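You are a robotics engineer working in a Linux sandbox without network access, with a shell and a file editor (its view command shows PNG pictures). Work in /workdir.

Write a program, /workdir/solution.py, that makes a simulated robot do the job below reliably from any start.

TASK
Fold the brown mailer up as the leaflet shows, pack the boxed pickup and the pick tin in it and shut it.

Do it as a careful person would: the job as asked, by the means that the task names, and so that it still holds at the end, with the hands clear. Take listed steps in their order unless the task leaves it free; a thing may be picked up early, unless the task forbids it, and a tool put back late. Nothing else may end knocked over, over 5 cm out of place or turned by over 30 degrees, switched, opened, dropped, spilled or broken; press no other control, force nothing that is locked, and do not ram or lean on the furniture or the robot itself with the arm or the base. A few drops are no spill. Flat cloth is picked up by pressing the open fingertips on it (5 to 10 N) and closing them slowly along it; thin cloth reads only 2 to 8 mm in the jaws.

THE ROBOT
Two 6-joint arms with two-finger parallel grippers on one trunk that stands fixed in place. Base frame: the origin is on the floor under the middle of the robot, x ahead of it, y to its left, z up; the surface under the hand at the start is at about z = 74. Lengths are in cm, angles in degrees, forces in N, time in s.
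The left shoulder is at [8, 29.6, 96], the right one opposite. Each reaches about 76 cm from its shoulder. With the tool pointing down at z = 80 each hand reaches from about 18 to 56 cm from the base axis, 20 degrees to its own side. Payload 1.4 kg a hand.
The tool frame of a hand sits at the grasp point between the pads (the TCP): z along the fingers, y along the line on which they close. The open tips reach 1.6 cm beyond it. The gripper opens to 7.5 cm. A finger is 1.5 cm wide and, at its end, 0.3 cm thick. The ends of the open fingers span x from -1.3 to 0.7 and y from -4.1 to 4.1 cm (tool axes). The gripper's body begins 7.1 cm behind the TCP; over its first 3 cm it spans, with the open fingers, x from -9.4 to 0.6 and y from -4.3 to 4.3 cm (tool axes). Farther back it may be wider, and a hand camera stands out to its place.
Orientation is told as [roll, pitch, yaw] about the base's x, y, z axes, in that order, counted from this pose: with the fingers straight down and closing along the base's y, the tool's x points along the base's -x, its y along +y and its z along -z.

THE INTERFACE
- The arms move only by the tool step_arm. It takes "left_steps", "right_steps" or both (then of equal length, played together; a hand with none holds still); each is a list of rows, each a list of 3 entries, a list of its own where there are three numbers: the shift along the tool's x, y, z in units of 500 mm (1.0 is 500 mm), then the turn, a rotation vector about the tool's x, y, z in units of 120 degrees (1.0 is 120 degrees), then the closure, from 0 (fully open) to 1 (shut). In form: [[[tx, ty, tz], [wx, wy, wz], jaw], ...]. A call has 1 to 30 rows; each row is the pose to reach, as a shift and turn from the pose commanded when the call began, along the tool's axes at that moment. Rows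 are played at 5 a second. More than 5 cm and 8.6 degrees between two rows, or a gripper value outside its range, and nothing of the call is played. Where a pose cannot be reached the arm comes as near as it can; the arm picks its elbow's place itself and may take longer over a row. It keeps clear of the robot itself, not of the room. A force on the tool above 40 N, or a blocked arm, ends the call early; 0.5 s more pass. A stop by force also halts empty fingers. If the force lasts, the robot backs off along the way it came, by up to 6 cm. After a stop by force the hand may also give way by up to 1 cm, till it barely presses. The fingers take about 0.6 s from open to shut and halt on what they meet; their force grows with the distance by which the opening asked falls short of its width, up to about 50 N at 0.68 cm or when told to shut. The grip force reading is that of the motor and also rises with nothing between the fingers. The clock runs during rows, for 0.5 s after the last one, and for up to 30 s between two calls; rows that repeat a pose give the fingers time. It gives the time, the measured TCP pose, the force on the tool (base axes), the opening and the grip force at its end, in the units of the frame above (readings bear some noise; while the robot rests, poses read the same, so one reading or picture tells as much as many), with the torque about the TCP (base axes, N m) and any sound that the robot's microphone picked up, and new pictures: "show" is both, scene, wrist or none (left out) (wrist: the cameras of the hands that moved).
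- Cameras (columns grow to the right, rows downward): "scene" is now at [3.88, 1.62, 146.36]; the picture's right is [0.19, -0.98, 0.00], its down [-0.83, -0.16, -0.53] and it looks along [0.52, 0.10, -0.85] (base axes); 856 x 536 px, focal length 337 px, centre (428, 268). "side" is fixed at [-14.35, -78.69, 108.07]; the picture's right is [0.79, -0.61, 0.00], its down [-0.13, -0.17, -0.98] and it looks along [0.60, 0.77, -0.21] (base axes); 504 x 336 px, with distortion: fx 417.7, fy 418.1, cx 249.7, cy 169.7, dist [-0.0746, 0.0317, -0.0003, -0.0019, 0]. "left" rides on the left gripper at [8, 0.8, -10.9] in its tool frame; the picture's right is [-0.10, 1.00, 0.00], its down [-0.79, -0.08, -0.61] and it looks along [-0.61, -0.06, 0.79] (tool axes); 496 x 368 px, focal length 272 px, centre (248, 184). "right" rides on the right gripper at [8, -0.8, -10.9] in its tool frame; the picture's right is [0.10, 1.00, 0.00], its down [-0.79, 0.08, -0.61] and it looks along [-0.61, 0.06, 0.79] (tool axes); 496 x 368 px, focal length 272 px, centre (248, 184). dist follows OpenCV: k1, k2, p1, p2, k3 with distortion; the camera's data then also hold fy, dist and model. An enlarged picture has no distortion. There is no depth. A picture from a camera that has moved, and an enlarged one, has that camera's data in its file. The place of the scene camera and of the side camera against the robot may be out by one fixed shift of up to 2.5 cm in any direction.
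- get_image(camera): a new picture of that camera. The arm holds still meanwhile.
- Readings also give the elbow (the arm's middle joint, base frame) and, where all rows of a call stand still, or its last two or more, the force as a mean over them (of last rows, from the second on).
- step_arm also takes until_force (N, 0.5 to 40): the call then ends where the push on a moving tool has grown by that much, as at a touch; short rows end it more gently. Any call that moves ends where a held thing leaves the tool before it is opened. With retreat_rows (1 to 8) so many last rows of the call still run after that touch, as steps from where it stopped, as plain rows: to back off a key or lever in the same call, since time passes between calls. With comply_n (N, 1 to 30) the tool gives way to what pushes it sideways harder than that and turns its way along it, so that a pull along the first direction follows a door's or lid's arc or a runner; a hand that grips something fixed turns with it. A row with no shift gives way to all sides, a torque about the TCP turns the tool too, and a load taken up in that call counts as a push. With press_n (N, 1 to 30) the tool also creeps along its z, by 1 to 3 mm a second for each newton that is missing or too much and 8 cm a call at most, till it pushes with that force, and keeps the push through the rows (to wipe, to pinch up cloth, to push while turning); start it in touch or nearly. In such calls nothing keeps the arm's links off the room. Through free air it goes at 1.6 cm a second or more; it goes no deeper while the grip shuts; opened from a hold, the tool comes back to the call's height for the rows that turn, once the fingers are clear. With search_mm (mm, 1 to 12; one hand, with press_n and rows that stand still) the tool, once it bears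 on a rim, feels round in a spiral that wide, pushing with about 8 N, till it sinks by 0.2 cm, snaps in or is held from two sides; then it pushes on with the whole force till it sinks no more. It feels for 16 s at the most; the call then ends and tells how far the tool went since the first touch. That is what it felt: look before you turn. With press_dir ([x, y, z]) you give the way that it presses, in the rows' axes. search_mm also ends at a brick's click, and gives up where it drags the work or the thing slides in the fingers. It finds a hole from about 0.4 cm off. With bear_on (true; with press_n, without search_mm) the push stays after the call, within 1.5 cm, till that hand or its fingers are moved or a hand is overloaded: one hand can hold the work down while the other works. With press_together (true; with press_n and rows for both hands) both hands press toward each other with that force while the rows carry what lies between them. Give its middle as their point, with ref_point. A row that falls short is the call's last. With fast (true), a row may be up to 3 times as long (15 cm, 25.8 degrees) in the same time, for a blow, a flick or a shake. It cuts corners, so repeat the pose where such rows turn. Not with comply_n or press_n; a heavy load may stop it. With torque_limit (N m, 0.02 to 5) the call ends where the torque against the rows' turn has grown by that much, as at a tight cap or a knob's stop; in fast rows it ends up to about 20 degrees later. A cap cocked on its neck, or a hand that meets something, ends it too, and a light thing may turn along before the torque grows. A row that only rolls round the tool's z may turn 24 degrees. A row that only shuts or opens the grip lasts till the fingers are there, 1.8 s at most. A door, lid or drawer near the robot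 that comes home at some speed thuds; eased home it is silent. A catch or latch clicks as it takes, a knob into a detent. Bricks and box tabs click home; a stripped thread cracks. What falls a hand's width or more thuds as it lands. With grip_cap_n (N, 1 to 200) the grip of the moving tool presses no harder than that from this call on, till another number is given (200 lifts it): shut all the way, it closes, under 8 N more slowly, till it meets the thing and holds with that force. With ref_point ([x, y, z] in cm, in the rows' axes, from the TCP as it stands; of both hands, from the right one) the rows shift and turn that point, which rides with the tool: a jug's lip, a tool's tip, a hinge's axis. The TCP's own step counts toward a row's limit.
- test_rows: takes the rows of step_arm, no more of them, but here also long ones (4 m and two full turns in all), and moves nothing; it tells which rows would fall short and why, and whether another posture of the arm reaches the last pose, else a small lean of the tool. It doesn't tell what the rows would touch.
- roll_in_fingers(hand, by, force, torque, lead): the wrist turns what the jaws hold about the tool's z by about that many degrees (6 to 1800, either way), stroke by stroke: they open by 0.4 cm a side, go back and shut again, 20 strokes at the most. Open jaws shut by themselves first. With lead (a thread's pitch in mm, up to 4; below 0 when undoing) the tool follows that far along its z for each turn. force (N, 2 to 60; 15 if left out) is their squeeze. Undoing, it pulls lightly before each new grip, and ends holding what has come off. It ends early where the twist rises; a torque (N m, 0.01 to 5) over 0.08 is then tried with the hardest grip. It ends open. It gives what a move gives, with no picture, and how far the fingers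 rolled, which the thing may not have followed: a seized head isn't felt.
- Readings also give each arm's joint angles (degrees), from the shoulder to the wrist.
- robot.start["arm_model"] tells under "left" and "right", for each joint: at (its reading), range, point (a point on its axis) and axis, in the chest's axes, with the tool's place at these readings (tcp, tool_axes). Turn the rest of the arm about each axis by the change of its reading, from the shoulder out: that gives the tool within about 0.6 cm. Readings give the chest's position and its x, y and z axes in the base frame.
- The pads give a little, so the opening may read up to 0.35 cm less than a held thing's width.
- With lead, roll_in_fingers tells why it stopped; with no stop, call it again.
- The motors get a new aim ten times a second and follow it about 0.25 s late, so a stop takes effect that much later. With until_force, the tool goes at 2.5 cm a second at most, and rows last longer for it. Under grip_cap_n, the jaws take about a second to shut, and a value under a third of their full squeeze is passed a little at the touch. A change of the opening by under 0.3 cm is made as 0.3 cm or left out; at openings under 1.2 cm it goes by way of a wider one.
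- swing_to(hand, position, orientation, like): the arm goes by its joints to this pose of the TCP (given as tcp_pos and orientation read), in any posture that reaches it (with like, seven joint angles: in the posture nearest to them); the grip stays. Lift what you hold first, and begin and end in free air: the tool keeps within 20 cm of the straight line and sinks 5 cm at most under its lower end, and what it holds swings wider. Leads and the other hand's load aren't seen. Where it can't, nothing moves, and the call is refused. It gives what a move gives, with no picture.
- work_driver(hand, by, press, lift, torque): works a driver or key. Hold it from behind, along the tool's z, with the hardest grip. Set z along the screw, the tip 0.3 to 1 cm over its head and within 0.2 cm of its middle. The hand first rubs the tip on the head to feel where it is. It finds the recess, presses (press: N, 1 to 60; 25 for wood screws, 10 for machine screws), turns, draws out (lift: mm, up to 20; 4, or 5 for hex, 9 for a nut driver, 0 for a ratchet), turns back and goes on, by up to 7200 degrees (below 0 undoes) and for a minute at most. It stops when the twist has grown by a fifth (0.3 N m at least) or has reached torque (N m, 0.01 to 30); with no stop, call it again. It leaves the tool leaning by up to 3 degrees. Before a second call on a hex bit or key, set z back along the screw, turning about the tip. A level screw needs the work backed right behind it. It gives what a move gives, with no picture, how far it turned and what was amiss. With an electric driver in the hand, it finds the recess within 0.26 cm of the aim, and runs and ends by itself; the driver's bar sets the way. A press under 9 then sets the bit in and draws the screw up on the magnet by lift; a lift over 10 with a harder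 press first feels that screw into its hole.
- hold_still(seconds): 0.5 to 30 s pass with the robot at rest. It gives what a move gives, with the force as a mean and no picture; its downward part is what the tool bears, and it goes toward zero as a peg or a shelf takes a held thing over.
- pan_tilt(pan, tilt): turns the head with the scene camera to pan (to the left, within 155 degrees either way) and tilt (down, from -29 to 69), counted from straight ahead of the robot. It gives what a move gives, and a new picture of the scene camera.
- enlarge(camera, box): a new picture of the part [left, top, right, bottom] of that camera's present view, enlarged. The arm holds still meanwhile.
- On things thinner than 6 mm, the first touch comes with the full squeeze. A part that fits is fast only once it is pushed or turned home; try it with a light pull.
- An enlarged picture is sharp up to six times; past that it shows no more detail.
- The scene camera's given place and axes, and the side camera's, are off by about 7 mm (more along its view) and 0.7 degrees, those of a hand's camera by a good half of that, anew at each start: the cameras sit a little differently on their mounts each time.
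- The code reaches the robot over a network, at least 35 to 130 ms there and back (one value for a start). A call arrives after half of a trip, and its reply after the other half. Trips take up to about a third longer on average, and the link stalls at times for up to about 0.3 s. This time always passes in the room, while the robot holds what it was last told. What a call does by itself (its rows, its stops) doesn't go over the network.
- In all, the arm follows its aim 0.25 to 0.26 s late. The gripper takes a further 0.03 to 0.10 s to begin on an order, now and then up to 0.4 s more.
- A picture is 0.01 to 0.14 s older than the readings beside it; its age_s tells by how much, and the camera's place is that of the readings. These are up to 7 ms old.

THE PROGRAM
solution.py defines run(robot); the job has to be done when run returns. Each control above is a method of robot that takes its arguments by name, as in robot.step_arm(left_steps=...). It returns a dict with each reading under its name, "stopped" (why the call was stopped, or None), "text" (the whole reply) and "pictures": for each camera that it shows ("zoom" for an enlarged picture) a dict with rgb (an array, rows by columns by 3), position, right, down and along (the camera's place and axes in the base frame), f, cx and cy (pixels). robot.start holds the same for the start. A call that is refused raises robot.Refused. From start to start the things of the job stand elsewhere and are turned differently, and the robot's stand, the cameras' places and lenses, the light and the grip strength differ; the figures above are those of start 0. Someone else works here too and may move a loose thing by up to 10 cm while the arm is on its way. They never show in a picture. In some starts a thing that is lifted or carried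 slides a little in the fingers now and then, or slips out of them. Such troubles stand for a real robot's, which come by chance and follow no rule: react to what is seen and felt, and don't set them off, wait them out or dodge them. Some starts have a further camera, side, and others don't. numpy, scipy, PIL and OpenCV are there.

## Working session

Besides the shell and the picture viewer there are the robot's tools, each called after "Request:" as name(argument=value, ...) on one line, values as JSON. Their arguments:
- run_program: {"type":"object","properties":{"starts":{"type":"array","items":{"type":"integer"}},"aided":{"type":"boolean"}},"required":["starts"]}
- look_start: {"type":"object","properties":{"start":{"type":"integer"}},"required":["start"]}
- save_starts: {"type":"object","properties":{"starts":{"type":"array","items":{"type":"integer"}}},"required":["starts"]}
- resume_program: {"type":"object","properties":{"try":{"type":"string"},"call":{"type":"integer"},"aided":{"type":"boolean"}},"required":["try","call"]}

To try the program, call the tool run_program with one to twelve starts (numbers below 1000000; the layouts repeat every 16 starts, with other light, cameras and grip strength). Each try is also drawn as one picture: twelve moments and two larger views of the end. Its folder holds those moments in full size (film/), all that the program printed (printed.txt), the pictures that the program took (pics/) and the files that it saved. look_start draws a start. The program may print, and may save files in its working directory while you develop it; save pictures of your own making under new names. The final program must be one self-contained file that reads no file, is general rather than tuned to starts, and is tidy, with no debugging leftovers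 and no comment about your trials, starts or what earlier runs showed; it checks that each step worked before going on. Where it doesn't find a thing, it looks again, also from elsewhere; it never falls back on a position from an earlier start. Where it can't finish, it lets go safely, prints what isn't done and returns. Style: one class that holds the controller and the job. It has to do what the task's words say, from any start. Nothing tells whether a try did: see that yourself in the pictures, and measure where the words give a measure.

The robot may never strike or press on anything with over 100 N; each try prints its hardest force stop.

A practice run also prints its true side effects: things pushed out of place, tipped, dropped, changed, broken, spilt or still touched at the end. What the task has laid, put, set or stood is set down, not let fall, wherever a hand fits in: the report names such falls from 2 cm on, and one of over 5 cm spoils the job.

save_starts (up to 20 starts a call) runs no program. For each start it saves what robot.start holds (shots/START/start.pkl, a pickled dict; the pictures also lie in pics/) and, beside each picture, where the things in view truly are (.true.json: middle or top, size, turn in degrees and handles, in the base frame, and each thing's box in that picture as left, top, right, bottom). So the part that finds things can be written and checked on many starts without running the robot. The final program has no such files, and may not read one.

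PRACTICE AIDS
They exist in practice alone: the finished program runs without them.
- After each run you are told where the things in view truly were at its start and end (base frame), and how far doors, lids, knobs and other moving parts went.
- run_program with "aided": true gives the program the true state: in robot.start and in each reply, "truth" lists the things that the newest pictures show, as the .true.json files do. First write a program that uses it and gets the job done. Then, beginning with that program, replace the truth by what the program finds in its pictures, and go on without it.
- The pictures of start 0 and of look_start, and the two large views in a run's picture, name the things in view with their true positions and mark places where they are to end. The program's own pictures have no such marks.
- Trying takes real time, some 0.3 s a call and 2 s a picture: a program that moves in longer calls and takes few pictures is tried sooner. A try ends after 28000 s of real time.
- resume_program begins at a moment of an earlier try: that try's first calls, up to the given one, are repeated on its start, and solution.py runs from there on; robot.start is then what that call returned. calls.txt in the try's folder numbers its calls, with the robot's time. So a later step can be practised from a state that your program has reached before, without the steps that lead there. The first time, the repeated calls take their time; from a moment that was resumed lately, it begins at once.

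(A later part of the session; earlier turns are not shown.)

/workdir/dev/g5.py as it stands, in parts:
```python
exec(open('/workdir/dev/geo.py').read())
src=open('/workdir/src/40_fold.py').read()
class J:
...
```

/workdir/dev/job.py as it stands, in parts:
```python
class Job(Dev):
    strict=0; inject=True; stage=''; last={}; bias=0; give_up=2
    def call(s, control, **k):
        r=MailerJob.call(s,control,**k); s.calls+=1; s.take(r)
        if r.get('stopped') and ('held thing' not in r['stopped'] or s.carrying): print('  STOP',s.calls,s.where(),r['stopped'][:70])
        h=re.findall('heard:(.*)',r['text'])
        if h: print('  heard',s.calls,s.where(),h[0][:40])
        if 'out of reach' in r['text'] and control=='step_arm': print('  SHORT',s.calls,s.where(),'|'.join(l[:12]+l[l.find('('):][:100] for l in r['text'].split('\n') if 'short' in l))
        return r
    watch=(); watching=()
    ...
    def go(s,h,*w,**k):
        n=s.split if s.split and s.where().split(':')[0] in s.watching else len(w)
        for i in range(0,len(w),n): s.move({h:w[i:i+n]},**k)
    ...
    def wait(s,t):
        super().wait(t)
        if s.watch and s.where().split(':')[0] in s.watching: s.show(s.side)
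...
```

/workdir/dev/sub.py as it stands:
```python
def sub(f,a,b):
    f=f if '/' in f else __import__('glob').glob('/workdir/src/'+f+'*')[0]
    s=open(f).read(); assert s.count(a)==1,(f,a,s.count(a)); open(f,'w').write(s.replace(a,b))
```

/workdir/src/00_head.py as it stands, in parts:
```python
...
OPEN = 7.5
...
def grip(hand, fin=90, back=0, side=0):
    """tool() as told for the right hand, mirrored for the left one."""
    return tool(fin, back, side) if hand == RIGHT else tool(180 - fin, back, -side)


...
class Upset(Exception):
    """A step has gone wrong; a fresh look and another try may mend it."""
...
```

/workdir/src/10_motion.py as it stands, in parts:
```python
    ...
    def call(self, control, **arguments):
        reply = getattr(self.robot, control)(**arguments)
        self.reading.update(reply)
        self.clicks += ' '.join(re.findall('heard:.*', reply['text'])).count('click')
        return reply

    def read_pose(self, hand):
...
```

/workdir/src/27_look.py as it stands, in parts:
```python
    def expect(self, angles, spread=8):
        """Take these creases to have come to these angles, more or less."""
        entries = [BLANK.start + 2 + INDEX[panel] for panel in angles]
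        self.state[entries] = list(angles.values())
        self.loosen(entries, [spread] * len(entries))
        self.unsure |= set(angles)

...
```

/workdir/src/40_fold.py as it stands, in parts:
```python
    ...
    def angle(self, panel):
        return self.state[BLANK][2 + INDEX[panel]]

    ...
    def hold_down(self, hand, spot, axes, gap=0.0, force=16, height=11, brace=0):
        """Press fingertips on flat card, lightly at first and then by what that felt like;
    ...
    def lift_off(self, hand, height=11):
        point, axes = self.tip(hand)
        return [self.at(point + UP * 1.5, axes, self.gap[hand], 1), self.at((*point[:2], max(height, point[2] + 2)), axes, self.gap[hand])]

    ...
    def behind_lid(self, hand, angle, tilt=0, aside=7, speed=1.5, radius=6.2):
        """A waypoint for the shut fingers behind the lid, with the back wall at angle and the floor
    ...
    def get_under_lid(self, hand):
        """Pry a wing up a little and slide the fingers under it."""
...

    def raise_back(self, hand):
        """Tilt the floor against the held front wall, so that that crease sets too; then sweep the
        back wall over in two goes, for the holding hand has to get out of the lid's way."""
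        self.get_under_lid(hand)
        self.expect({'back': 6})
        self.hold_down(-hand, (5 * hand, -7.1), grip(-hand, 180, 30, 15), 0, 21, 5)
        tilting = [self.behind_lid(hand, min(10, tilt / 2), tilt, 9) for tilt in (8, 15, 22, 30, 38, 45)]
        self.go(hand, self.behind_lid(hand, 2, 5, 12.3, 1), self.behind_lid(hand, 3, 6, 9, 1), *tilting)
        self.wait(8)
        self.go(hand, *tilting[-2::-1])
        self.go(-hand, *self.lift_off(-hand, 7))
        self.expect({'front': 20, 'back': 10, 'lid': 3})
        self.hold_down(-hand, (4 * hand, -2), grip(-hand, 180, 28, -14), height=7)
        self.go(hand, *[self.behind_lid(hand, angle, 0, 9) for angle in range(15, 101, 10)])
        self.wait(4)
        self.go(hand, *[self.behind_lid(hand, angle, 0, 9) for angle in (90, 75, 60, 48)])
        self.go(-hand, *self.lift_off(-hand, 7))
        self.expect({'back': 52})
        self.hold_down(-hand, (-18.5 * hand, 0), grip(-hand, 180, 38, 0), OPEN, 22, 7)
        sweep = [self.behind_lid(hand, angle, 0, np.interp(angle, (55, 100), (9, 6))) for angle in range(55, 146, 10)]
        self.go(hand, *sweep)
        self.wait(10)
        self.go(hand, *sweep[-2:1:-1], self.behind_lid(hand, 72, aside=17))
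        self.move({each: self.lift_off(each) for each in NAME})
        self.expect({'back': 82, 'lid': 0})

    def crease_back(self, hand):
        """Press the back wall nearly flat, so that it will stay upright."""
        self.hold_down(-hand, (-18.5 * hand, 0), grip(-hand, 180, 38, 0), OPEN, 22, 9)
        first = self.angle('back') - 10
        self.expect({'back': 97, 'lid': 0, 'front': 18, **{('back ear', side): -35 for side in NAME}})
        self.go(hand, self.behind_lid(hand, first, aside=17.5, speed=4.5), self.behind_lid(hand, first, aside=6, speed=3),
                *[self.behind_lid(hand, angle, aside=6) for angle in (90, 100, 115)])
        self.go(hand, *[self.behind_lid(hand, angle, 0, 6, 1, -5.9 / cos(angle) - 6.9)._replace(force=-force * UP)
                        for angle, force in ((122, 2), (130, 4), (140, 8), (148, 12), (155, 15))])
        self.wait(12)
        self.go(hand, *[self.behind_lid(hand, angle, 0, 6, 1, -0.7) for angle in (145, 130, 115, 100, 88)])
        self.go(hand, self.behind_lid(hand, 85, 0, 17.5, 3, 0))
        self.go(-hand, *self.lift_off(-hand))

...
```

Request:
run_program(starts=[1,9,5,10], aided=true)

```text
start 1: the program ran to its end; ended at 1094 s after 604 calls; force stops 0; side effects: none; picture: runs/111_start1/film.png
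truly, at the start (base frame, cm): brown mailer middle [40.9, 5.4, 74.1], turned 106.0 degrees; boxed pickup middle [60.8, 30.8, 75.3], turned 137.0 degrees; brown mailer inside top [40.5, 5.2, 74.3], turned 106.0 degrees; pick tin middle [42.8, -31.2, 74.8], turned 137.0 degrees; brown mailer left back ear middle [35.6, -8.2, 74.1], turned to 0.0 degrees (shut 90.0, open 0.0); brown mailer left lid wing middle [26.7, -10.1, 74.1], turned to 0.0 degrees (shut 90.0, open 0.0); brown mailer left outer wall middle [44.5, -6.9, 74.1], turned to -0.0 degrees (shut 90.0, open 0.0); brown mailer back wall middle [32.2, 2.8, 74.1], turned to -0.0 degrees (shut 90.0, open 0.0); brown mailer lid middle [23.6, 0.2, 74.1], turned to -0.0 degrees (shut 90.0, open 0.0); brown mailer left wall top middle [45.6, -10.6, 74.1], turned to 0.0 degrees (shut 90.0, open 0.0); brown mailer left inner wall middle [46.6, -14.1, 74.1], turned to 0.0 degrees (shut 90.0, open 0.0); brown mailer tuck flap middle [15.4, -2.2, 74.1], turned to -0.0 degrees (shut 90.0, open 0.0); brown mailer left front ear middle [52.8, -3.2, 74.1], turned to -0.0 degrees (shut 90.0, open 0.0); brown mailer right lid wing middle [20.6, 10.6, 74.1], turned to -0.0 degrees (shut 90.0, open 0.0); brown mailer right back ear middle [29.0, 13.9, 74.1], turned to -0.0 degrees (shut 90.0, open 0.0); brown mailer front wall middle [49.6, 7.9, 74.1], turned to 0.0 degrees (shut 90.0, open 0.0)
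truly, at the end (base frame, cm): brown mailer middle [38.2, 0.3, 74.1], turned -92.0 degrees; boxed pickup middle [38.2, 3.9, 75.6], turned 177.0 degrees; brown mailer inside top [38.6, 0.3, 74.3], turned -92.0 degrees; pick tin middle [38.3, -2.8, 75.1], turned 137.0 degrees; brown mailer right wall top middle [37.8, -8.7, 81.1], turned to 89.7 degrees (shut 90.0, open 0.0); brown mailer left wall top middle [38.5, 9.3, 81.1], turned to 89.3 degrees (shut 90.0, open 0.0); brown mailer right outer wall middle [37.8, -9.1, 77.6], turned to 89.6 degrees (shut 90.0, open 0.0); brown mailer left front ear middle [35.4, 9.4, 77.5], turned to 89.5 degrees (shut 90.0, open 0.0); brown mailer left outer wall middle [38.6, 9.6, 77.6], turned to 89.6 degrees (shut 90.0, open 0.0); brown mailer right front ear middle [34.6, -8.6, 77.5], turned to 89.5 degrees (shut 90.0, open 0.0); brown mailer right inner wall middle [37.8, -8.4, 77.7], turned to 89.7 degrees (shut 90.0, open 0.0); brown mailer left inner wall middle [38.5, 8.9, 77.7], turned to 90.1 degrees (shut 90.0, open 0.0); brown mailer right back ear middle [40.9, -8.9, 77.4], turned to 89.5 degrees (shut 90.0, open 0.0); brown mailer right lid wing middle [38.0, -7.5, 78.3], turned to 98.5 degrees (shut 90.0, open 0.0); brown mailer left lid wing middle [38.6, 8.1, 78.3], turned to 97.5 degrees (shut 90.0, open 0.0); brown mailer left back ear middle [41.6, 9.2, 77.4], turned to 89.5 degrees (shut 90.0, open 0.0)
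truly, parts that move: brown mailer left back ear turns from 90 (shut) to 0 (open) degrees: 0 at the start, -50.9 to 158.5 on the way, 89.5 at the end; brown mailer left lid wing turns from 90 (shut) to 0 (open) degrees: 0 at the start, -22.8 to 163.4 on the way, 97.5 at the end; brown mailer left outer wall turns from 90 (shut) to 0 (open) degrees: -0 at the start, -0 to 90.3 on the way, 89.6 at the end; brown mailer back wall turns from 90 (shut) to 0 (open) degrees: -0 at the start, -0.3 to 154 on the way, 91.1 at the end; brown mailer lid turns from 90 (shut) to 0 (open) degrees: -0 at the start, -4.4 to 91.3 on the way, 91.3 at the end; brown mailer left wall top turns from 90 (shut) to 0 (open) degrees: 0 at the start, 0 to 99.4 on the way, 89.3 at the end; brown mailer left inner wall turns from 90 (shut) to 0 (open) degrees: 0 at the start, 0 to 109 on the way, 90.1 at the end; brown mailer tuck flap turns from 90 (shut) to 0 (open) degrees: -0 at the start, -0.2 to 123.2 on the way, 88.3 at the end

start 9: the program ran to its end; ended at 954 s after 475 calls; force stops 0; side effects: none; picture: runs/111_start9/film.png
truly, at the start (base frame, cm): brown mailer middle [43.8, 13.9, 74.1], turned -109.0 degrees; boxed pickup middle [43.9, 52.4, 75.3], turned 163.0 degrees; brown mailer inside top [44.2, 13.8, 74.3], turned -109.0 degrees; pick tin middle [44.2, -19.2, 74.8], turned 30.0 degrees; brown mailer front wall middle [35.3, 16.8, 74.1], turned to 0.0 degrees (shut 90.0, open 0.0); brown mailer left front ear middle [39.1, 27.7, 74.1], turned to -0.0 degrees (shut 90.0, open 0.0); brown mailer left outer wall middle [48.0, 26.0, 74.1], turned to -0.0 degrees (shut 90.0, open 0.0); brown mailer right front ear middle [31.6, 5.9, 74.1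], turned to -0.0 degrees (shut 90.0, open 0.0); brown mailer left wall top middle [49.2, 29.6, 74.1], turned to 0.0 degrees (shut 90.0, open 0.0); brown mailer left inner wall middle [50.4, 33.1, 74.1], turned to 0.0 degrees (shut 90.0, open 0.0); brown mailer right outer wall middle [39.7, 1.8, 74.1], turned to -0.0 degrees (shut 90.0, open 0.0); brown mailer left back ear middle [56.1, 21.9, 74.1], turned to 0.0 degrees (shut 90.0, open 0.0); brown mailer back wall middle [52.5, 10.9, 74.1], turned to -0.0 degrees (shut 90.0, open 0.0); brown mailer right wall top middle [38.5, -1.8, 74.1], turned to 0.0 degrees (shut 90.0, open 0.0); brown mailer right back ear middle [48.6, 0.1, 74.1], turned to 0.0 degrees (shut 90.0, open 0.0); brown mailer right inner wall middle [37.3, -5.3, 74.1], turned to 0.0 degrees (shut 90.0, open 0.0)
truly, at the end (base frame, cm): brown mailer middle [38.2, -1.0, 74.1], turned -90.0 degrees; boxed pickup middle [38.3, 2.6, 75.6], turned -180.0 degrees; brown mailer inside top [38.6, -1.0, 74.3], turned -90.0 degrees; pick tin middle [38.5, -4.3, 75.1], turned 13.0 degrees; brown mailer right wall top middle [38.3, -10.0, 81.1], turned to 89.3 degrees (shut 90.0, open 0.0); brown mailer left wall top middle [38.2, 8.1, 81.1], turned to 87.6 degrees (shut 90.0, open 0.0); brown mailer right outer wall middle [38.3, -10.3, 77.6], turned to 89.6 degrees (shut 90.0, open 0.0); brown mailer right front ear middle [35.1, -10.0, 77.5], turned to 89.5 degrees (shut 90.0, open 0.0); brown mailer left outer wall middle [38.2, 8.4, 77.6], turned to 89.6 degrees (shut 90.0, open 0.0); brown mailer left front ear middle [35.0, 8.0, 77.5], turned to 89.5 degrees (shut 90.0, open 0.0); brown mailer right inner wall middle [38.3, -9.6, 77.7], turned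 to 90.1 degrees (shut 90.0, open 0.0); brown mailer right lid wing middle [38.4, -8.9, 78.3], turned to 94.9 degrees (shut 90.0, open 0.0); brown mailer left inner wall middle [38.2, 7.7, 77.7], turned to 91.8 degrees (shut 90.0, open 0.0); brown mailer right back ear middle [41.3, -10.0, 77.4], turned to 89.5 degrees (shut 90.0, open 0.0); brown mailer left lid wing middle [38.4, 6.8, 78.3], turned to 100.5 degrees (shut 90.0, open 0.0); brown mailer left back ear middle [41.3, 8.1, 77.4], turned to 89.5 degrees (shut 90.0, open 0.0)
truly, parts that move: brown mailer front wall turns from 90 (shut) to 0 (open) degrees: 0 at the start, 0 to 156.1 on the way, 89.3 at the end; brown mailer left front ear turns from 90 (shut) to 0 (open) degrees: -0 at the start, -62.1 to 159.3 on the way, 89.5 at the end; brown mailer left outer wall turns from 90 (shut) to 0 (open) degrees: -0 at the start, -0.7 to 90.4 on the way, 89.6 at the end; brown mailer right front ear turns from 90 (shut) to 0 (open) degrees: -0 at the start, -62.1 to 157.9 on the way, 89.5 at the end; brown mailer left wall top turns from 90 (shut) to 0 (open) degrees: 0 at the start, -0.4 to 98.8 on the way, 87.6 at the end; brown mailer left inner wall turns from 90 (shut) to 0 (open) degrees: 0 at the start, 0 to 107.9 on the way, 91.8 at the end; brown mailer right outer wall turns from 90 (shut) to 0 (open) degrees: -0 at the start, -0 to 90.4 on the way, 89.6 at the end; brown mailer left back ear turns from 90 (shut) to 0 (open) degrees: 0 at the start, -54.3 to 152.9 on the way, 89.5 at the end

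start 5: the program ran to its end; ended at 958 s after 492 calls; force stops 0; side effects: none; picture: runs/111_start5/film.png
truly, at the start (base frame, cm): brown mailer middle [45.9, -4.2, 74.1], turned -112.0 degrees; boxed pickup middle [37.8, 30.5, 75.3], turned 118.0 degrees; brown mailer inside top [46.3, -4.3, 74.3], turned -112.0 degrees; pick tin middle [44.9, -31.8, 74.8], turned 54.0 degrees; brown mailer left front ear middle [41.8, 9.8, 74.1], turned to -0.0 degrees (shut 90.0, open 0.0); brown mailer front wall middle [37.5, -0.8, 74.1], turned to 0.0 degrees (shut 90.0, open 0.0); brown mailer left outer wall middle [50.6, 7.7, 74.1], turned to -0.0 degrees (shut 90.0, open 0.0); brown mailer left wall top middle [52.0, 11.2, 74.1], turned to 0.0 degrees (shut 90.0, open 0.0); brown mailer left inner wall middle [53.4, 14.7, 74.1], turned to 0.0 degrees (shut 90.0, open 0.0); brown mailer right front ear middle [33.3, -11.5, 74.1], turned to -0.0 degrees (shut 90.0, open 0.0); brown mailer right inner wall middle [38.4, -23.0, 74.1], turned to 0.0 degrees (shut 90.0, open 0.0); brown mailer left back ear middle [58.5, 3.2, 74.1], turned to 0.0 degrees (shut 90.0, open 0.0); brown mailer right wall top middle [39.7, -19.6, 74.1], turned to 0.0 degrees (shut 90.0, open 0.0); brown mailer right outer wall middle [41.1, -16.1, 74.1], turned to -0.0 degrees (shut 90.0, open 0.0); brown mailer back wall middle [54.4, -7.6, 74.1], turned to -0.0 degrees (shut 90.0, open 0.0); brown mailer right back ear middle [49.9, -18.2, 74.1], turned to 0.0 degrees (shut 90.0, open 0.0)
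truly, at the end (base frame, cm): brown mailer middle [38.4, -0.1, 74.1], turned -87.0 degrees; boxed pickup middle [38.2, 3.4, 75.6], turned -176.0 degrees; brown mailer inside top [38.8, 0.0, 74.3], turned -87.0 degrees; pick tin middle [39.0, -3.1, 75.1], turned 49.0 degrees; brown mailer right wall top middle [38.9, -9.1, 81.1], turned to 87.9 degrees (shut 90.0, open 0.0); brown mailer left wall top middle [37.9, 8.9, 81.1], turned to 87.9 degrees (shut 90.0, open 0.0); brown mailer right front ear middle [35.7, -9.2, 77.5], turned to 89.5 degrees (shut 90.0, open 0.0); brown mailer right outer wall middle [38.9, -9.4, 77.6], turned to 89.6 degrees (shut 90.0, open 0.0); brown mailer left outer wall middle [37.8, 9.3, 77.6], turned to 89.6 degrees (shut 90.0, open 0.0); brown mailer left front ear middle [34.7, 8.8, 77.5], turned to 89.5 degrees (shut 90.0, open 0.0); brown mailer right inner wall middle [38.8, -8.7, 77.7], turned to 91.5 degrees (shut 90.0, open 0.0); brown mailer left inner wall middle [37.9, 8.6, 77.7], turned to 91.5 degrees (shut 90.0, open 0.0); brown mailer right lid wing middle [39.0, -8.1, 78.3], turned to 92.3 degrees (shut 90.0, open 0.0); brown mailer left back ear middle [40.9, 9.1, 77.4], turned to 89.5 degrees (shut 90.0, open 0.0); brown mailer left lid wing middle [38.1, 7.6, 78.3], turned to 102.8 degrees (shut 90.0, open 0.0); brown mailer right back ear middle [41.9, -8.9, 77.4], turned to 89.5 degrees (shut 90.0, open 0.0)
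truly, parts that move: brown mailer left front ear turns from 90 (shut) to 0 (open) degrees: -0 at the start, -70.1 to 157.5 on the way, 89.5 at the end; brown mailer front wall turns from 90 (shut) to 0 (open) degrees: 0 at the start, 0 to 158.6 on the way, 89.4 at the end; brown mailer left outer wall turns from 90 (shut) to 0 (open) degrees: -0 at the start, -1.1 to 90.4 on the way, 89.6 at the end; brown mailer left wall top turns from 90 (shut) to 0 (open) degrees: 0 at the start, -0.4 to 99.3 on the way, 87.9 at the end; brown mailer left inner wall turns from 90 (shut) to 0 (open) degrees: 0 at the start, 0 to 108.9 on the way, 91.5 at the end; brown mailer right front ear turns from 90 (shut) to 0 (open) degrees: -0 at the start, -70.1 to 154.7 on the way, 89.5 at the end; brown mailer right inner wall turns from 90 (shut) to 0 (open) degrees: 0 at the start, 0 to 108.2 on the way, 91.5 at the end; brown mailer left back ear turns from 90 (shut) to 0 (open) degrees: 0 at the start, -71.1 to 152.9 on the way, 89.5 at the end

start 10: the program ran to its end; ended at 984 s after 495 calls; force stops 0; side effects: none; picture: runs/111_start10/film.png
truly, at the start (base frame, cm): brown mailer middle [31.0, -3.4, 74.1], turned -96.0 degrees; boxed pickup middle [51.4, 21.4, 75.3], turned 15.0 degrees; brown mailer inside top [31.4, -3.4, 74.3], turned -96.0 degrees; pick tin middle [37.5, -33.5, 74.8], turned -140.0 degrees; brown mailer right outer wall middle [29.7, -16.1, 74.1], turned to -0.0 degrees (shut 90.0, open 0.0); brown mailer right wall top middle [29.3, -19.9, 74.1], turned to 0.0 degrees (shut 90.0, open 0.0); brown mailer right inner wall middle [28.9, -23.6, 74.1], turned to 0.0 degrees (shut 90.0, open 0.0); brown mailer right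 back ear middle [38.7, -15.8, 74.1], turned to 0.0 degrees (shut 90.0, open 0.0); brown mailer right front ear middle [20.9, -13.9, 74.1], turned to -0.0 degrees (shut 90.0, open 0.0); brown mailer back wall middle [40.1, -4.3, 74.1], turned to -0.0 degrees (shut 90.0, open 0.0); brown mailer front wall middle [22.0, -2.5, 74.1], turned to 0.0 degrees (shut 90.0, open 0.0); brown mailer right lid wing middle [47.8, -15.9, 74.1], turned to 0.0 degrees (shut 90.0, open 0.0); brown mailer lid middle [48.9, -5.2, 74.1], turned to -0.0 degrees (shut 90.0, open 0.0); brown mailer left inner wall middle [33.0, 16.8, 74.1], turned to 0.0 degrees (shut 90.0, open 0.0); brown mailer left outer wall middle [32.3, 9.3, 74.1], turned to -0.0 degrees (shut 90.0, open 0.0); brown mailer left back ear middle [41.1, 7.1, 74.1], turned to 0.0 degrees (shut 90.0, open 0.0)
truly, at the end (base frame, cm): brown mailer middle [39.0, 0.0, 74.1], turned -91.0 degrees; boxed pickup middle [38.9, 3.4, 75.6], turned 1.0 degrees; brown mailer inside top [39.4, 0.0, 74.3], turned -91.0 degrees; pick tin middle [39.6, -3.3, 75.1], turned -134.0 degrees; brown mailer left wall top middle [39.1, 9.0, 81.1], turned to 88.4 degrees (shut 90.0, open 0.0); brown mailer right wall top middle [38.9, -9.0, 81.1], turned to 83.5 degrees (shut 90.0, open 0.0); brown mailer left outer wall middle [39.1, 9.3, 77.6], turned to 89.6 degrees (shut 90.0, open 0.0); brown mailer right outer wall middle [38.9, -9.4, 77.6], turned to 89.6 degrees (shut 90.0, open 0.0); brown mailer left front ear middle [35.9, 9.0, 77.5], turned to 89.5 degrees (shut 90.0, open 0.0); brown mailer right front ear middle [35.8, -9.0, 77.5], turned to 89.5 degrees (shut 90.0, open 0.0); brown mailer left inner wall middle [39.1, 8.6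, 77.7], turned to 91.0 degrees (shut 90.0, open 0.0); brown mailer right inner wall middle [38.9, -8.7, 77.7], turned to 95.8 degrees (shut 90.0, open 0.0); brown mailer left back ear middle [42.2, 9.0, 77.4], turned to 89.5 degrees (shut 90.0, open 0.0); brown mailer left lid wing middle [39.3, 7.6, 78.3], turned to 102.8 degrees (shut 90.0, open 0.0); brown mailer right lid wing middle [39.1, -7.8, 78.3], turned to 98.4 degrees (shut 90.0, open 0.0); brown mailer right back ear middle [42.0, -9.1, 77.4], turned to 89.5 degrees (shut 90.0, open 0.0)
truly, parts that move: brown mailer right outer wall turns from 90 (shut) to 0 (open) degrees: -0 at the start, -0 to 90.4 on the way, 89.6 at the end; brown mailer right wall top turns from 90 (shut) to 0 (open) degrees: 0 at the start, 0 to 99.4 on the way, 83.5 at the end; brown mailer right inner wall turns from 90 (shut) to 0 (open) degrees: 0 at the start, 0 to 109.5 on the way, 95.8 at the end; brown mailer right back ear turns from 90 (shut) to 0 (open) degrees: 0 at the start, -69 to 160.1 on the way, 89.5 at the end; brown mailer right front ear turns from 90 (shut) to 0 (open) degrees: -0 at the start, -71.4 to 156.1 on the way, 89.5 at the end; brown mailer back wall turns from 90 (shut) to 0 (open) degrees: -0 at the start, -0.1 to 159.5 on the way, 91 at the end; brown mailer front wall turns from 90 (shut) to 0 (open) degrees: 0 at the start, 0 to 159 on the way, 89.4 at the end; brown mailer right lid wing turns from 90 (shut) to 0 (open) degrees: 0 at the start, -22.7 to 165.1 on the way, 98.4 at the end
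```

```bash
cd /workdir; dev/l 4
```

```text
== runs/111_start1
edge 26.5
plan -1 1:32.5,-12 2:39.5,0 9:38.5,-2 10:39.5,-8 11:39.5,0
  miss F18,14 [-0.8 -1.1  4.8] F10,10 
slide_blank 78 (40.3 -7.0 137)   
  miss F21,13 [-2.7 -1.2 19.9] F7,13 
slide_blank 99 (35.7 -7.5 -148)   
  miss F23,14 [-1.1 -0.8 20. ] F15,12 
slide_blank 116 (32.7 -10.8 -106)   
  miss F19,16 [-0.2 -0.2  9.4] F14,15 ..4
slide_blank 132 (31.9 -11.7 -87)   
slide_blank 162 (31.9 -11.7 -87)   
  pried Lw 12/12
raise_backL 201 (30.9 -12.8 -88)    front=23 back=81 lid=5 Lw=15
  miss F16,18 [ 2.7  2.  -8.3] F15,10 ..4
slide_blank 228 (37.2 -0.4 -82)    front=19 back=71
  miss F16,13 [ 0.6  0.2 -4.2] F13,15 ..4
slide_blank 243 (39.4 0.6 -90)   
crease_backL 257 (39.3 0.5 -90)    back=93 Rbe=-26 Lbe=-21
straighten_wingL 272 (39.2 0.4 -90)    back=79 Lw=-4
raise_frontL 287 (39.1 0.0 -91)    front=62
splay_earR 302 (38.8 0.1 -92)    Rfe=-15
splay_earL 317 (38.6 -0.1 -92)    Lfe=-15
raise_frontL 337 (38.2 -0.5 -95)    front=93 Rfe=-38 Lfe=-38
slide_box 351 (39.2 0.3 -90)   
fold_earsL 369 (39.2 0.2 -90)    front=83 Lfe=91 Lbe=94
fold_earsR 387 (39.1 0.3 -90)    back=71 Rfe=95 Rbe=92
slide_box 401 (39.3 -7.3 -90)   
  pried Li 15/12
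  heard 441 press_tabs:1144  click, click
fold_sideL 450 (39.3 -7.5 -91)    back=89 lid=0 Lo=90 Lt=86 Li=94/90!
slide_box 464 (38.7 0.2 -90)   
  pried Ri 12/10
  heard 492 press_tabs:1144  click, click
fold_sideR 501 (38.6 0.3 -89)    front=87 Ro=90 Rt=86/90! Ri=94/90!
packR 520 (38.5 0.3 -89)   
packL 540 (38.4 0.5 -90)   
fold_tuckR 562 (38.4 0.2 -92)    tuck=70
fold_wingR 577 (38.2 0.4 -91)    Rw=97
fold_wingL 592 (38.3 0.3 -92)    Lw=104/98!
shut_lidR 604 (38.2 0.3 -92)    lid=91 tuck=90
END 604 [[38.3, -2.8, 75.1], [38.2, 3.9, 75.6]]
== runs/111_start10
edge 17.5
plan 1 1:30.5,0 2:39.5,0
  miss F13,18 [0.5 0.9 3.5] F16,12 ..4
slide_blank 78 (31.6 0.9 -90)   
slide_blank 108 (31.6 0.9 -90)   
  pried Rw 10/11
raise_backR 147 (30.4 2.2 -90)    front=20 back=81 lid=5 Rw=14
  miss F11,15 [ 1.2 -0.3 -0.1] F12,12 ..3
slide_blank 165 (40.6 0.5 -90)    back=76
crease_backR 179 (40.4 0.7 -90)    back=98 Rbe=-31 Lbe=-38
straighten_wingR 194 (40.3 0.8 -89)    back=82 lid=1 Rw=-3
raise_frontR 209 (40.1 1.2 -89)    front=60
splay_earR 224 (39.8 1.3 -90)    Rfe=-14
splay_earL 239 (39.4 1.1 -91)    Lfe=-16
raise_frontR 259 (39.5 1.6 -87)    front=94 Rfe=-39 Lfe=-40
fold_earsR 277 (39.5 1.7 -87)    front=83 Rfe=93 Rbe=96
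fold_earsL 295 (39.4 1.7 -87)    back=73 Lfe=89 Lbe=91
  pried Ri 16/13
  heard 331 press_tabs:1144  click, click
fold_sideR 340 (39.3 1.8 -86)    front=88 back=90 Ro=90 Rt=86 Ri=94
  pried Li 13/9
  heard 369 press_tabs:1144  click, click
fold_sideL 378 (39.1 1.6 -87)    Lo=89 Lt=86 Li=94/91!
packR 397 (39.0 1.1 -85)   
slide_box 414 (39.3 0.6 -89)   
packL 431 (39.2 0.7 -89)   
fold_tuckR 453 (39.5 0.1 -90)    tuck=76
fold_wingR 468 (39.6 0.1 -90)    Rw=111/99!
fold_wingL 483 (39.1 0.1 -90)    Lw=108/103!
shut_lidR 495 (39.0 0.0 -91)    lid=105 tuck=90
END 495 [[39.6, -3.3, 75.1], [38.9, 3.4, 75.6]]
== runs/111_start5
edge 28.0
plan 1 1:38.5,0 2:39.5,0
  miss F14,13 [-3.2  0.3  6.7] F10,9 ..4
slide_blank 80 (36.5 -0.4 -91)   
slide_blank 110 (36.5 -0.4 -91)   
  pried Rw 10/11
raise_backR 149 (35.6 0.7 -89)    front=25 back=81 lid=5 Rw=13
  miss F14,15 [-0.1 -0.1 -0.2] F8,10 
slide_blank 161 (38.3 -0.4 -90)    front=18
crease_backR 175 (38.2 -0.2 -90)    front=24 back=98 Rbe=-33 Lbe=-42
straighten_wingR 190 (38.1 -0.1 -89)    back=81 Rw=-4
raise_frontR 205 (38.3 0.3 -89)    front=62
splay_earR 220 (38.2 0.4 -89)    Rfe=-13
splay_earL 235 (38.2 0.4 -90)    lid=2 Lfe=-17
raise_frontR 255 (38.0 0.9 -89)    front=94 Rfe=-38 Lfe=-38
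fold_earsR 273 (38.0 1.0 -89)    front=82 Rfe=92 Rbe=92 Lbe=-39
fold_earsL 291 (38.0 1.0 -89)    back=74 Lfe=94 Lbe=91
  pried Ri 14/13
  heard 327 press_tabs:1144  click, click
fold_sideR 336 (37.9 1.1 -89)    front=89 back=89 Ro=90 Rt=86 Ri=94
  pried Li 14/13
  heard 365 press_tabs:1144  click, click
fold_sideL 374 (37.8 0.9 -89)    Lo=89 Lt=86 Li=94
  upset the grip missed w 0.0 7.49
packR 389 (37.8 0.9 -89)   
packR 408 (37.6 0.5 -87)   
packL 428 (37.5 0.6 -88)   
fold_tuckR 450 (38.2 0.1 -88)    tuck=75
fold_wingR 465 (38.4 0.2 -87)    Rw=94
fold_wingL 480 (38.1 0.0 -88)    Lw=106
shut_lidR 492 (38.4 -0.1 -87)    lid=91 tuck=85
END 492 [[39.0, -3.1, 75.1], [38.2, 3.4, 75.6]]
== runs/111_start9
edge 27.0
plan 1 1:37.5,0 2:39.5,0
  miss F11,9 [-1.5 -1.3  5.5] F9,11 ..4
slide_blank 66 (37.1 -0.7 -90) err -0.1 0.4 -0.2  
slide_blank 96 (37.1 -0.7 -90)   
  pried Rw 11/11
raise_backR 135 (36.1 0.5 -89)    front=24 back=81 lid=5 Rw=13
  miss F8,16 [ 0.4 -0.2 -0.2] F16,16 
slide_blank 147 (38.9 0.0 -89)    front=18
crease_backR 161 (38.9 0.1 -89)    back=95 Rbe=-23 Lbe=-29
straighten_wingR 176 (38.8 0.2 -89)    back=79 Rw=-3
raise_frontR 191 (38.6 0.7 -88)    front=62
splay_earR 206 (38.3 0.9 -89)    Rfe=-15
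splay_earL 221 (37.9 0.6 -90)    Lfe=-14
raise_frontR 241 (37.7 1.0 -87)    front=93 Rfe=-34 Lfe=-33
slide_box 255 (38.8 0.2 -90)   
fold_earsR 273 (38.8 0.2 -89)    front=83 Rfe=93 Rbe=93
fold_earsL 291 (38.7 0.2 -89)    back=70 Lfe=96 Lbe=92
  pried Ri 15/13
  heard 327 press_tabs:1144  click, click
fold_sideR 336 (38.6 0.2 -90)    front=87 back=89 lid=1 Ro=90 Rt=86/90! Ri=94/90!
  pried Li 16/14
  heard 363 press_tabs:1144  click, click
fold_sideL 372 (38.4 0.0 -90)    Lo=89 Lt=86 Li=94
packR 391 (38.2 -0.3 -89)   
  item -1 [ 0.6 -0.2 -0.2]
packL 411 (38.2 -0.3 -89)   
fold_tuckR 433 (38.6 -0.7 -90)    tuck=73
fold_wingR 448 (38.5 -0.7 -89)    Rw=96
fold_wingL 463 (38.4 -0.8 -90)    Lw=109/101!
shut_lidR 475 (38.2 -1.0 -90)    lid=91 tuck=90
END 475 [[38.5, -4.3, 75.1], [38.3, 2.6, 75.6]]
```

```bash
cd /workdir; cp -r src old/src_111; python3 - <<'E'
exec(open('dev/sub.py').read())
sub('10','''        reply = getattr(self.robot, control)(**arguments)
''','''        try:
            reply = getattr(self.robot, control)(**arguments)
        except self.robot.Refused as refusal:
            raise Upset(f'{control} was refused: {refusal}') from refusal
''')
sub('40','''    def raise_back(self, hand):
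        """Tilt the floor against the held front wall, so that that crease sets too; then sweep the
        back wall over in two goes, for the holding hand has to get out of the lid's way."""
        self.get_under_lid(hand)
        self.expect({'back': 6})
''','''    def tilt_floor(self, hand):
        """With the fingers under the lid, tilt the floor against the held front wall, so that that crease sets."""
        self.expect({'back': 6})
''')
sub('40','''        self.expect({'front': 20, 'back': 10, 'lid': 3})
        self.hold_down(-hand, (4 * hand, -2), grip(-hand, 180, 28, -14), height=7)
        self.go(hand, *[self.behind_lid(hand, angle, 0, 9) for angle in range(15, 101, 10)])
        self.wait(4)
        self.go(hand, *[self.behind_lid(hand, angle, 0, 9) for angle in (90, 75, 60, 48)])
        self.go(-hand, *self.lift_off(-hand, 7))
        self.expect({'back': 52})
        self.hold_down(-hand, (-18.5 * hand, 0), grip(-hand, 180, 38, 0), OPEN, 22, 7)
''','''        self.expect({'front': 20, 'back': 10, 'lid': 3})

    def hold_side(self, hand):
        """Hold the mailer down by a flat side, out of the way of the lid."""
        self.hold_down(hand, (18.5 * hand, 0), grip(hand, 180, 38, 0), OPEN, 22, 8)

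    def raise_back(self, hand):
        """Sweep the back wall over, in two goes, for the holding hand has to get out of the lid's way."""
        if self.angle('back') < 25:
            self.get_under_lid(hand)
            self.tilt_floor(hand)
            self.hold_down(-hand, (4 * hand, -2), grip(-hand, 180, 28, -14), height=7)
            self.go(hand, *[self.behind_lid(hand, angle, 0, 9) for angle in range(15, 101, 10)])
            self.wait(4)
            self.go(hand, *[self.behind_lid(hand, angle, 0, 9) for angle in (90, 75, 60, 48)])
            self.go(-hand, *self.lift_off(-hand, 7))
            self.expect({'back': 52})
        else:
            self.go(hand, *[self.behind_lid(hand, self.angle('back') - 10, 0, aside, 3) for aside in (17.5, 9)])
        self.hold_side(-hand)
''')
s=open('src/40_fold.py').read(); a="self.hold_down(-hand, (-18.5 * hand, 0), grip(-hand, 180, 38, 0), OPEN, 22, 9)"; assert s.count(a)==2
open('src/40_fold.py','w').write(s.replace(a,'self.hold_side(-hand)'))
E
sed -i 's/strict=0; inject=True; stage=.., *last={}; bias=0; give_up=2/XX/; s/give_up=2/give_up=3/' dev/job.py; grep -n "give_up" dev/job.py | cut -c1-120; dev/mk full
```

```text
3:    strict=0; inject=True; stage=''; last={}; bias=0; give_up=3
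99:        super().achieve(trouble,done,named,a,place,tries=tries if tries>4 else min(tries,s.give_up))
```

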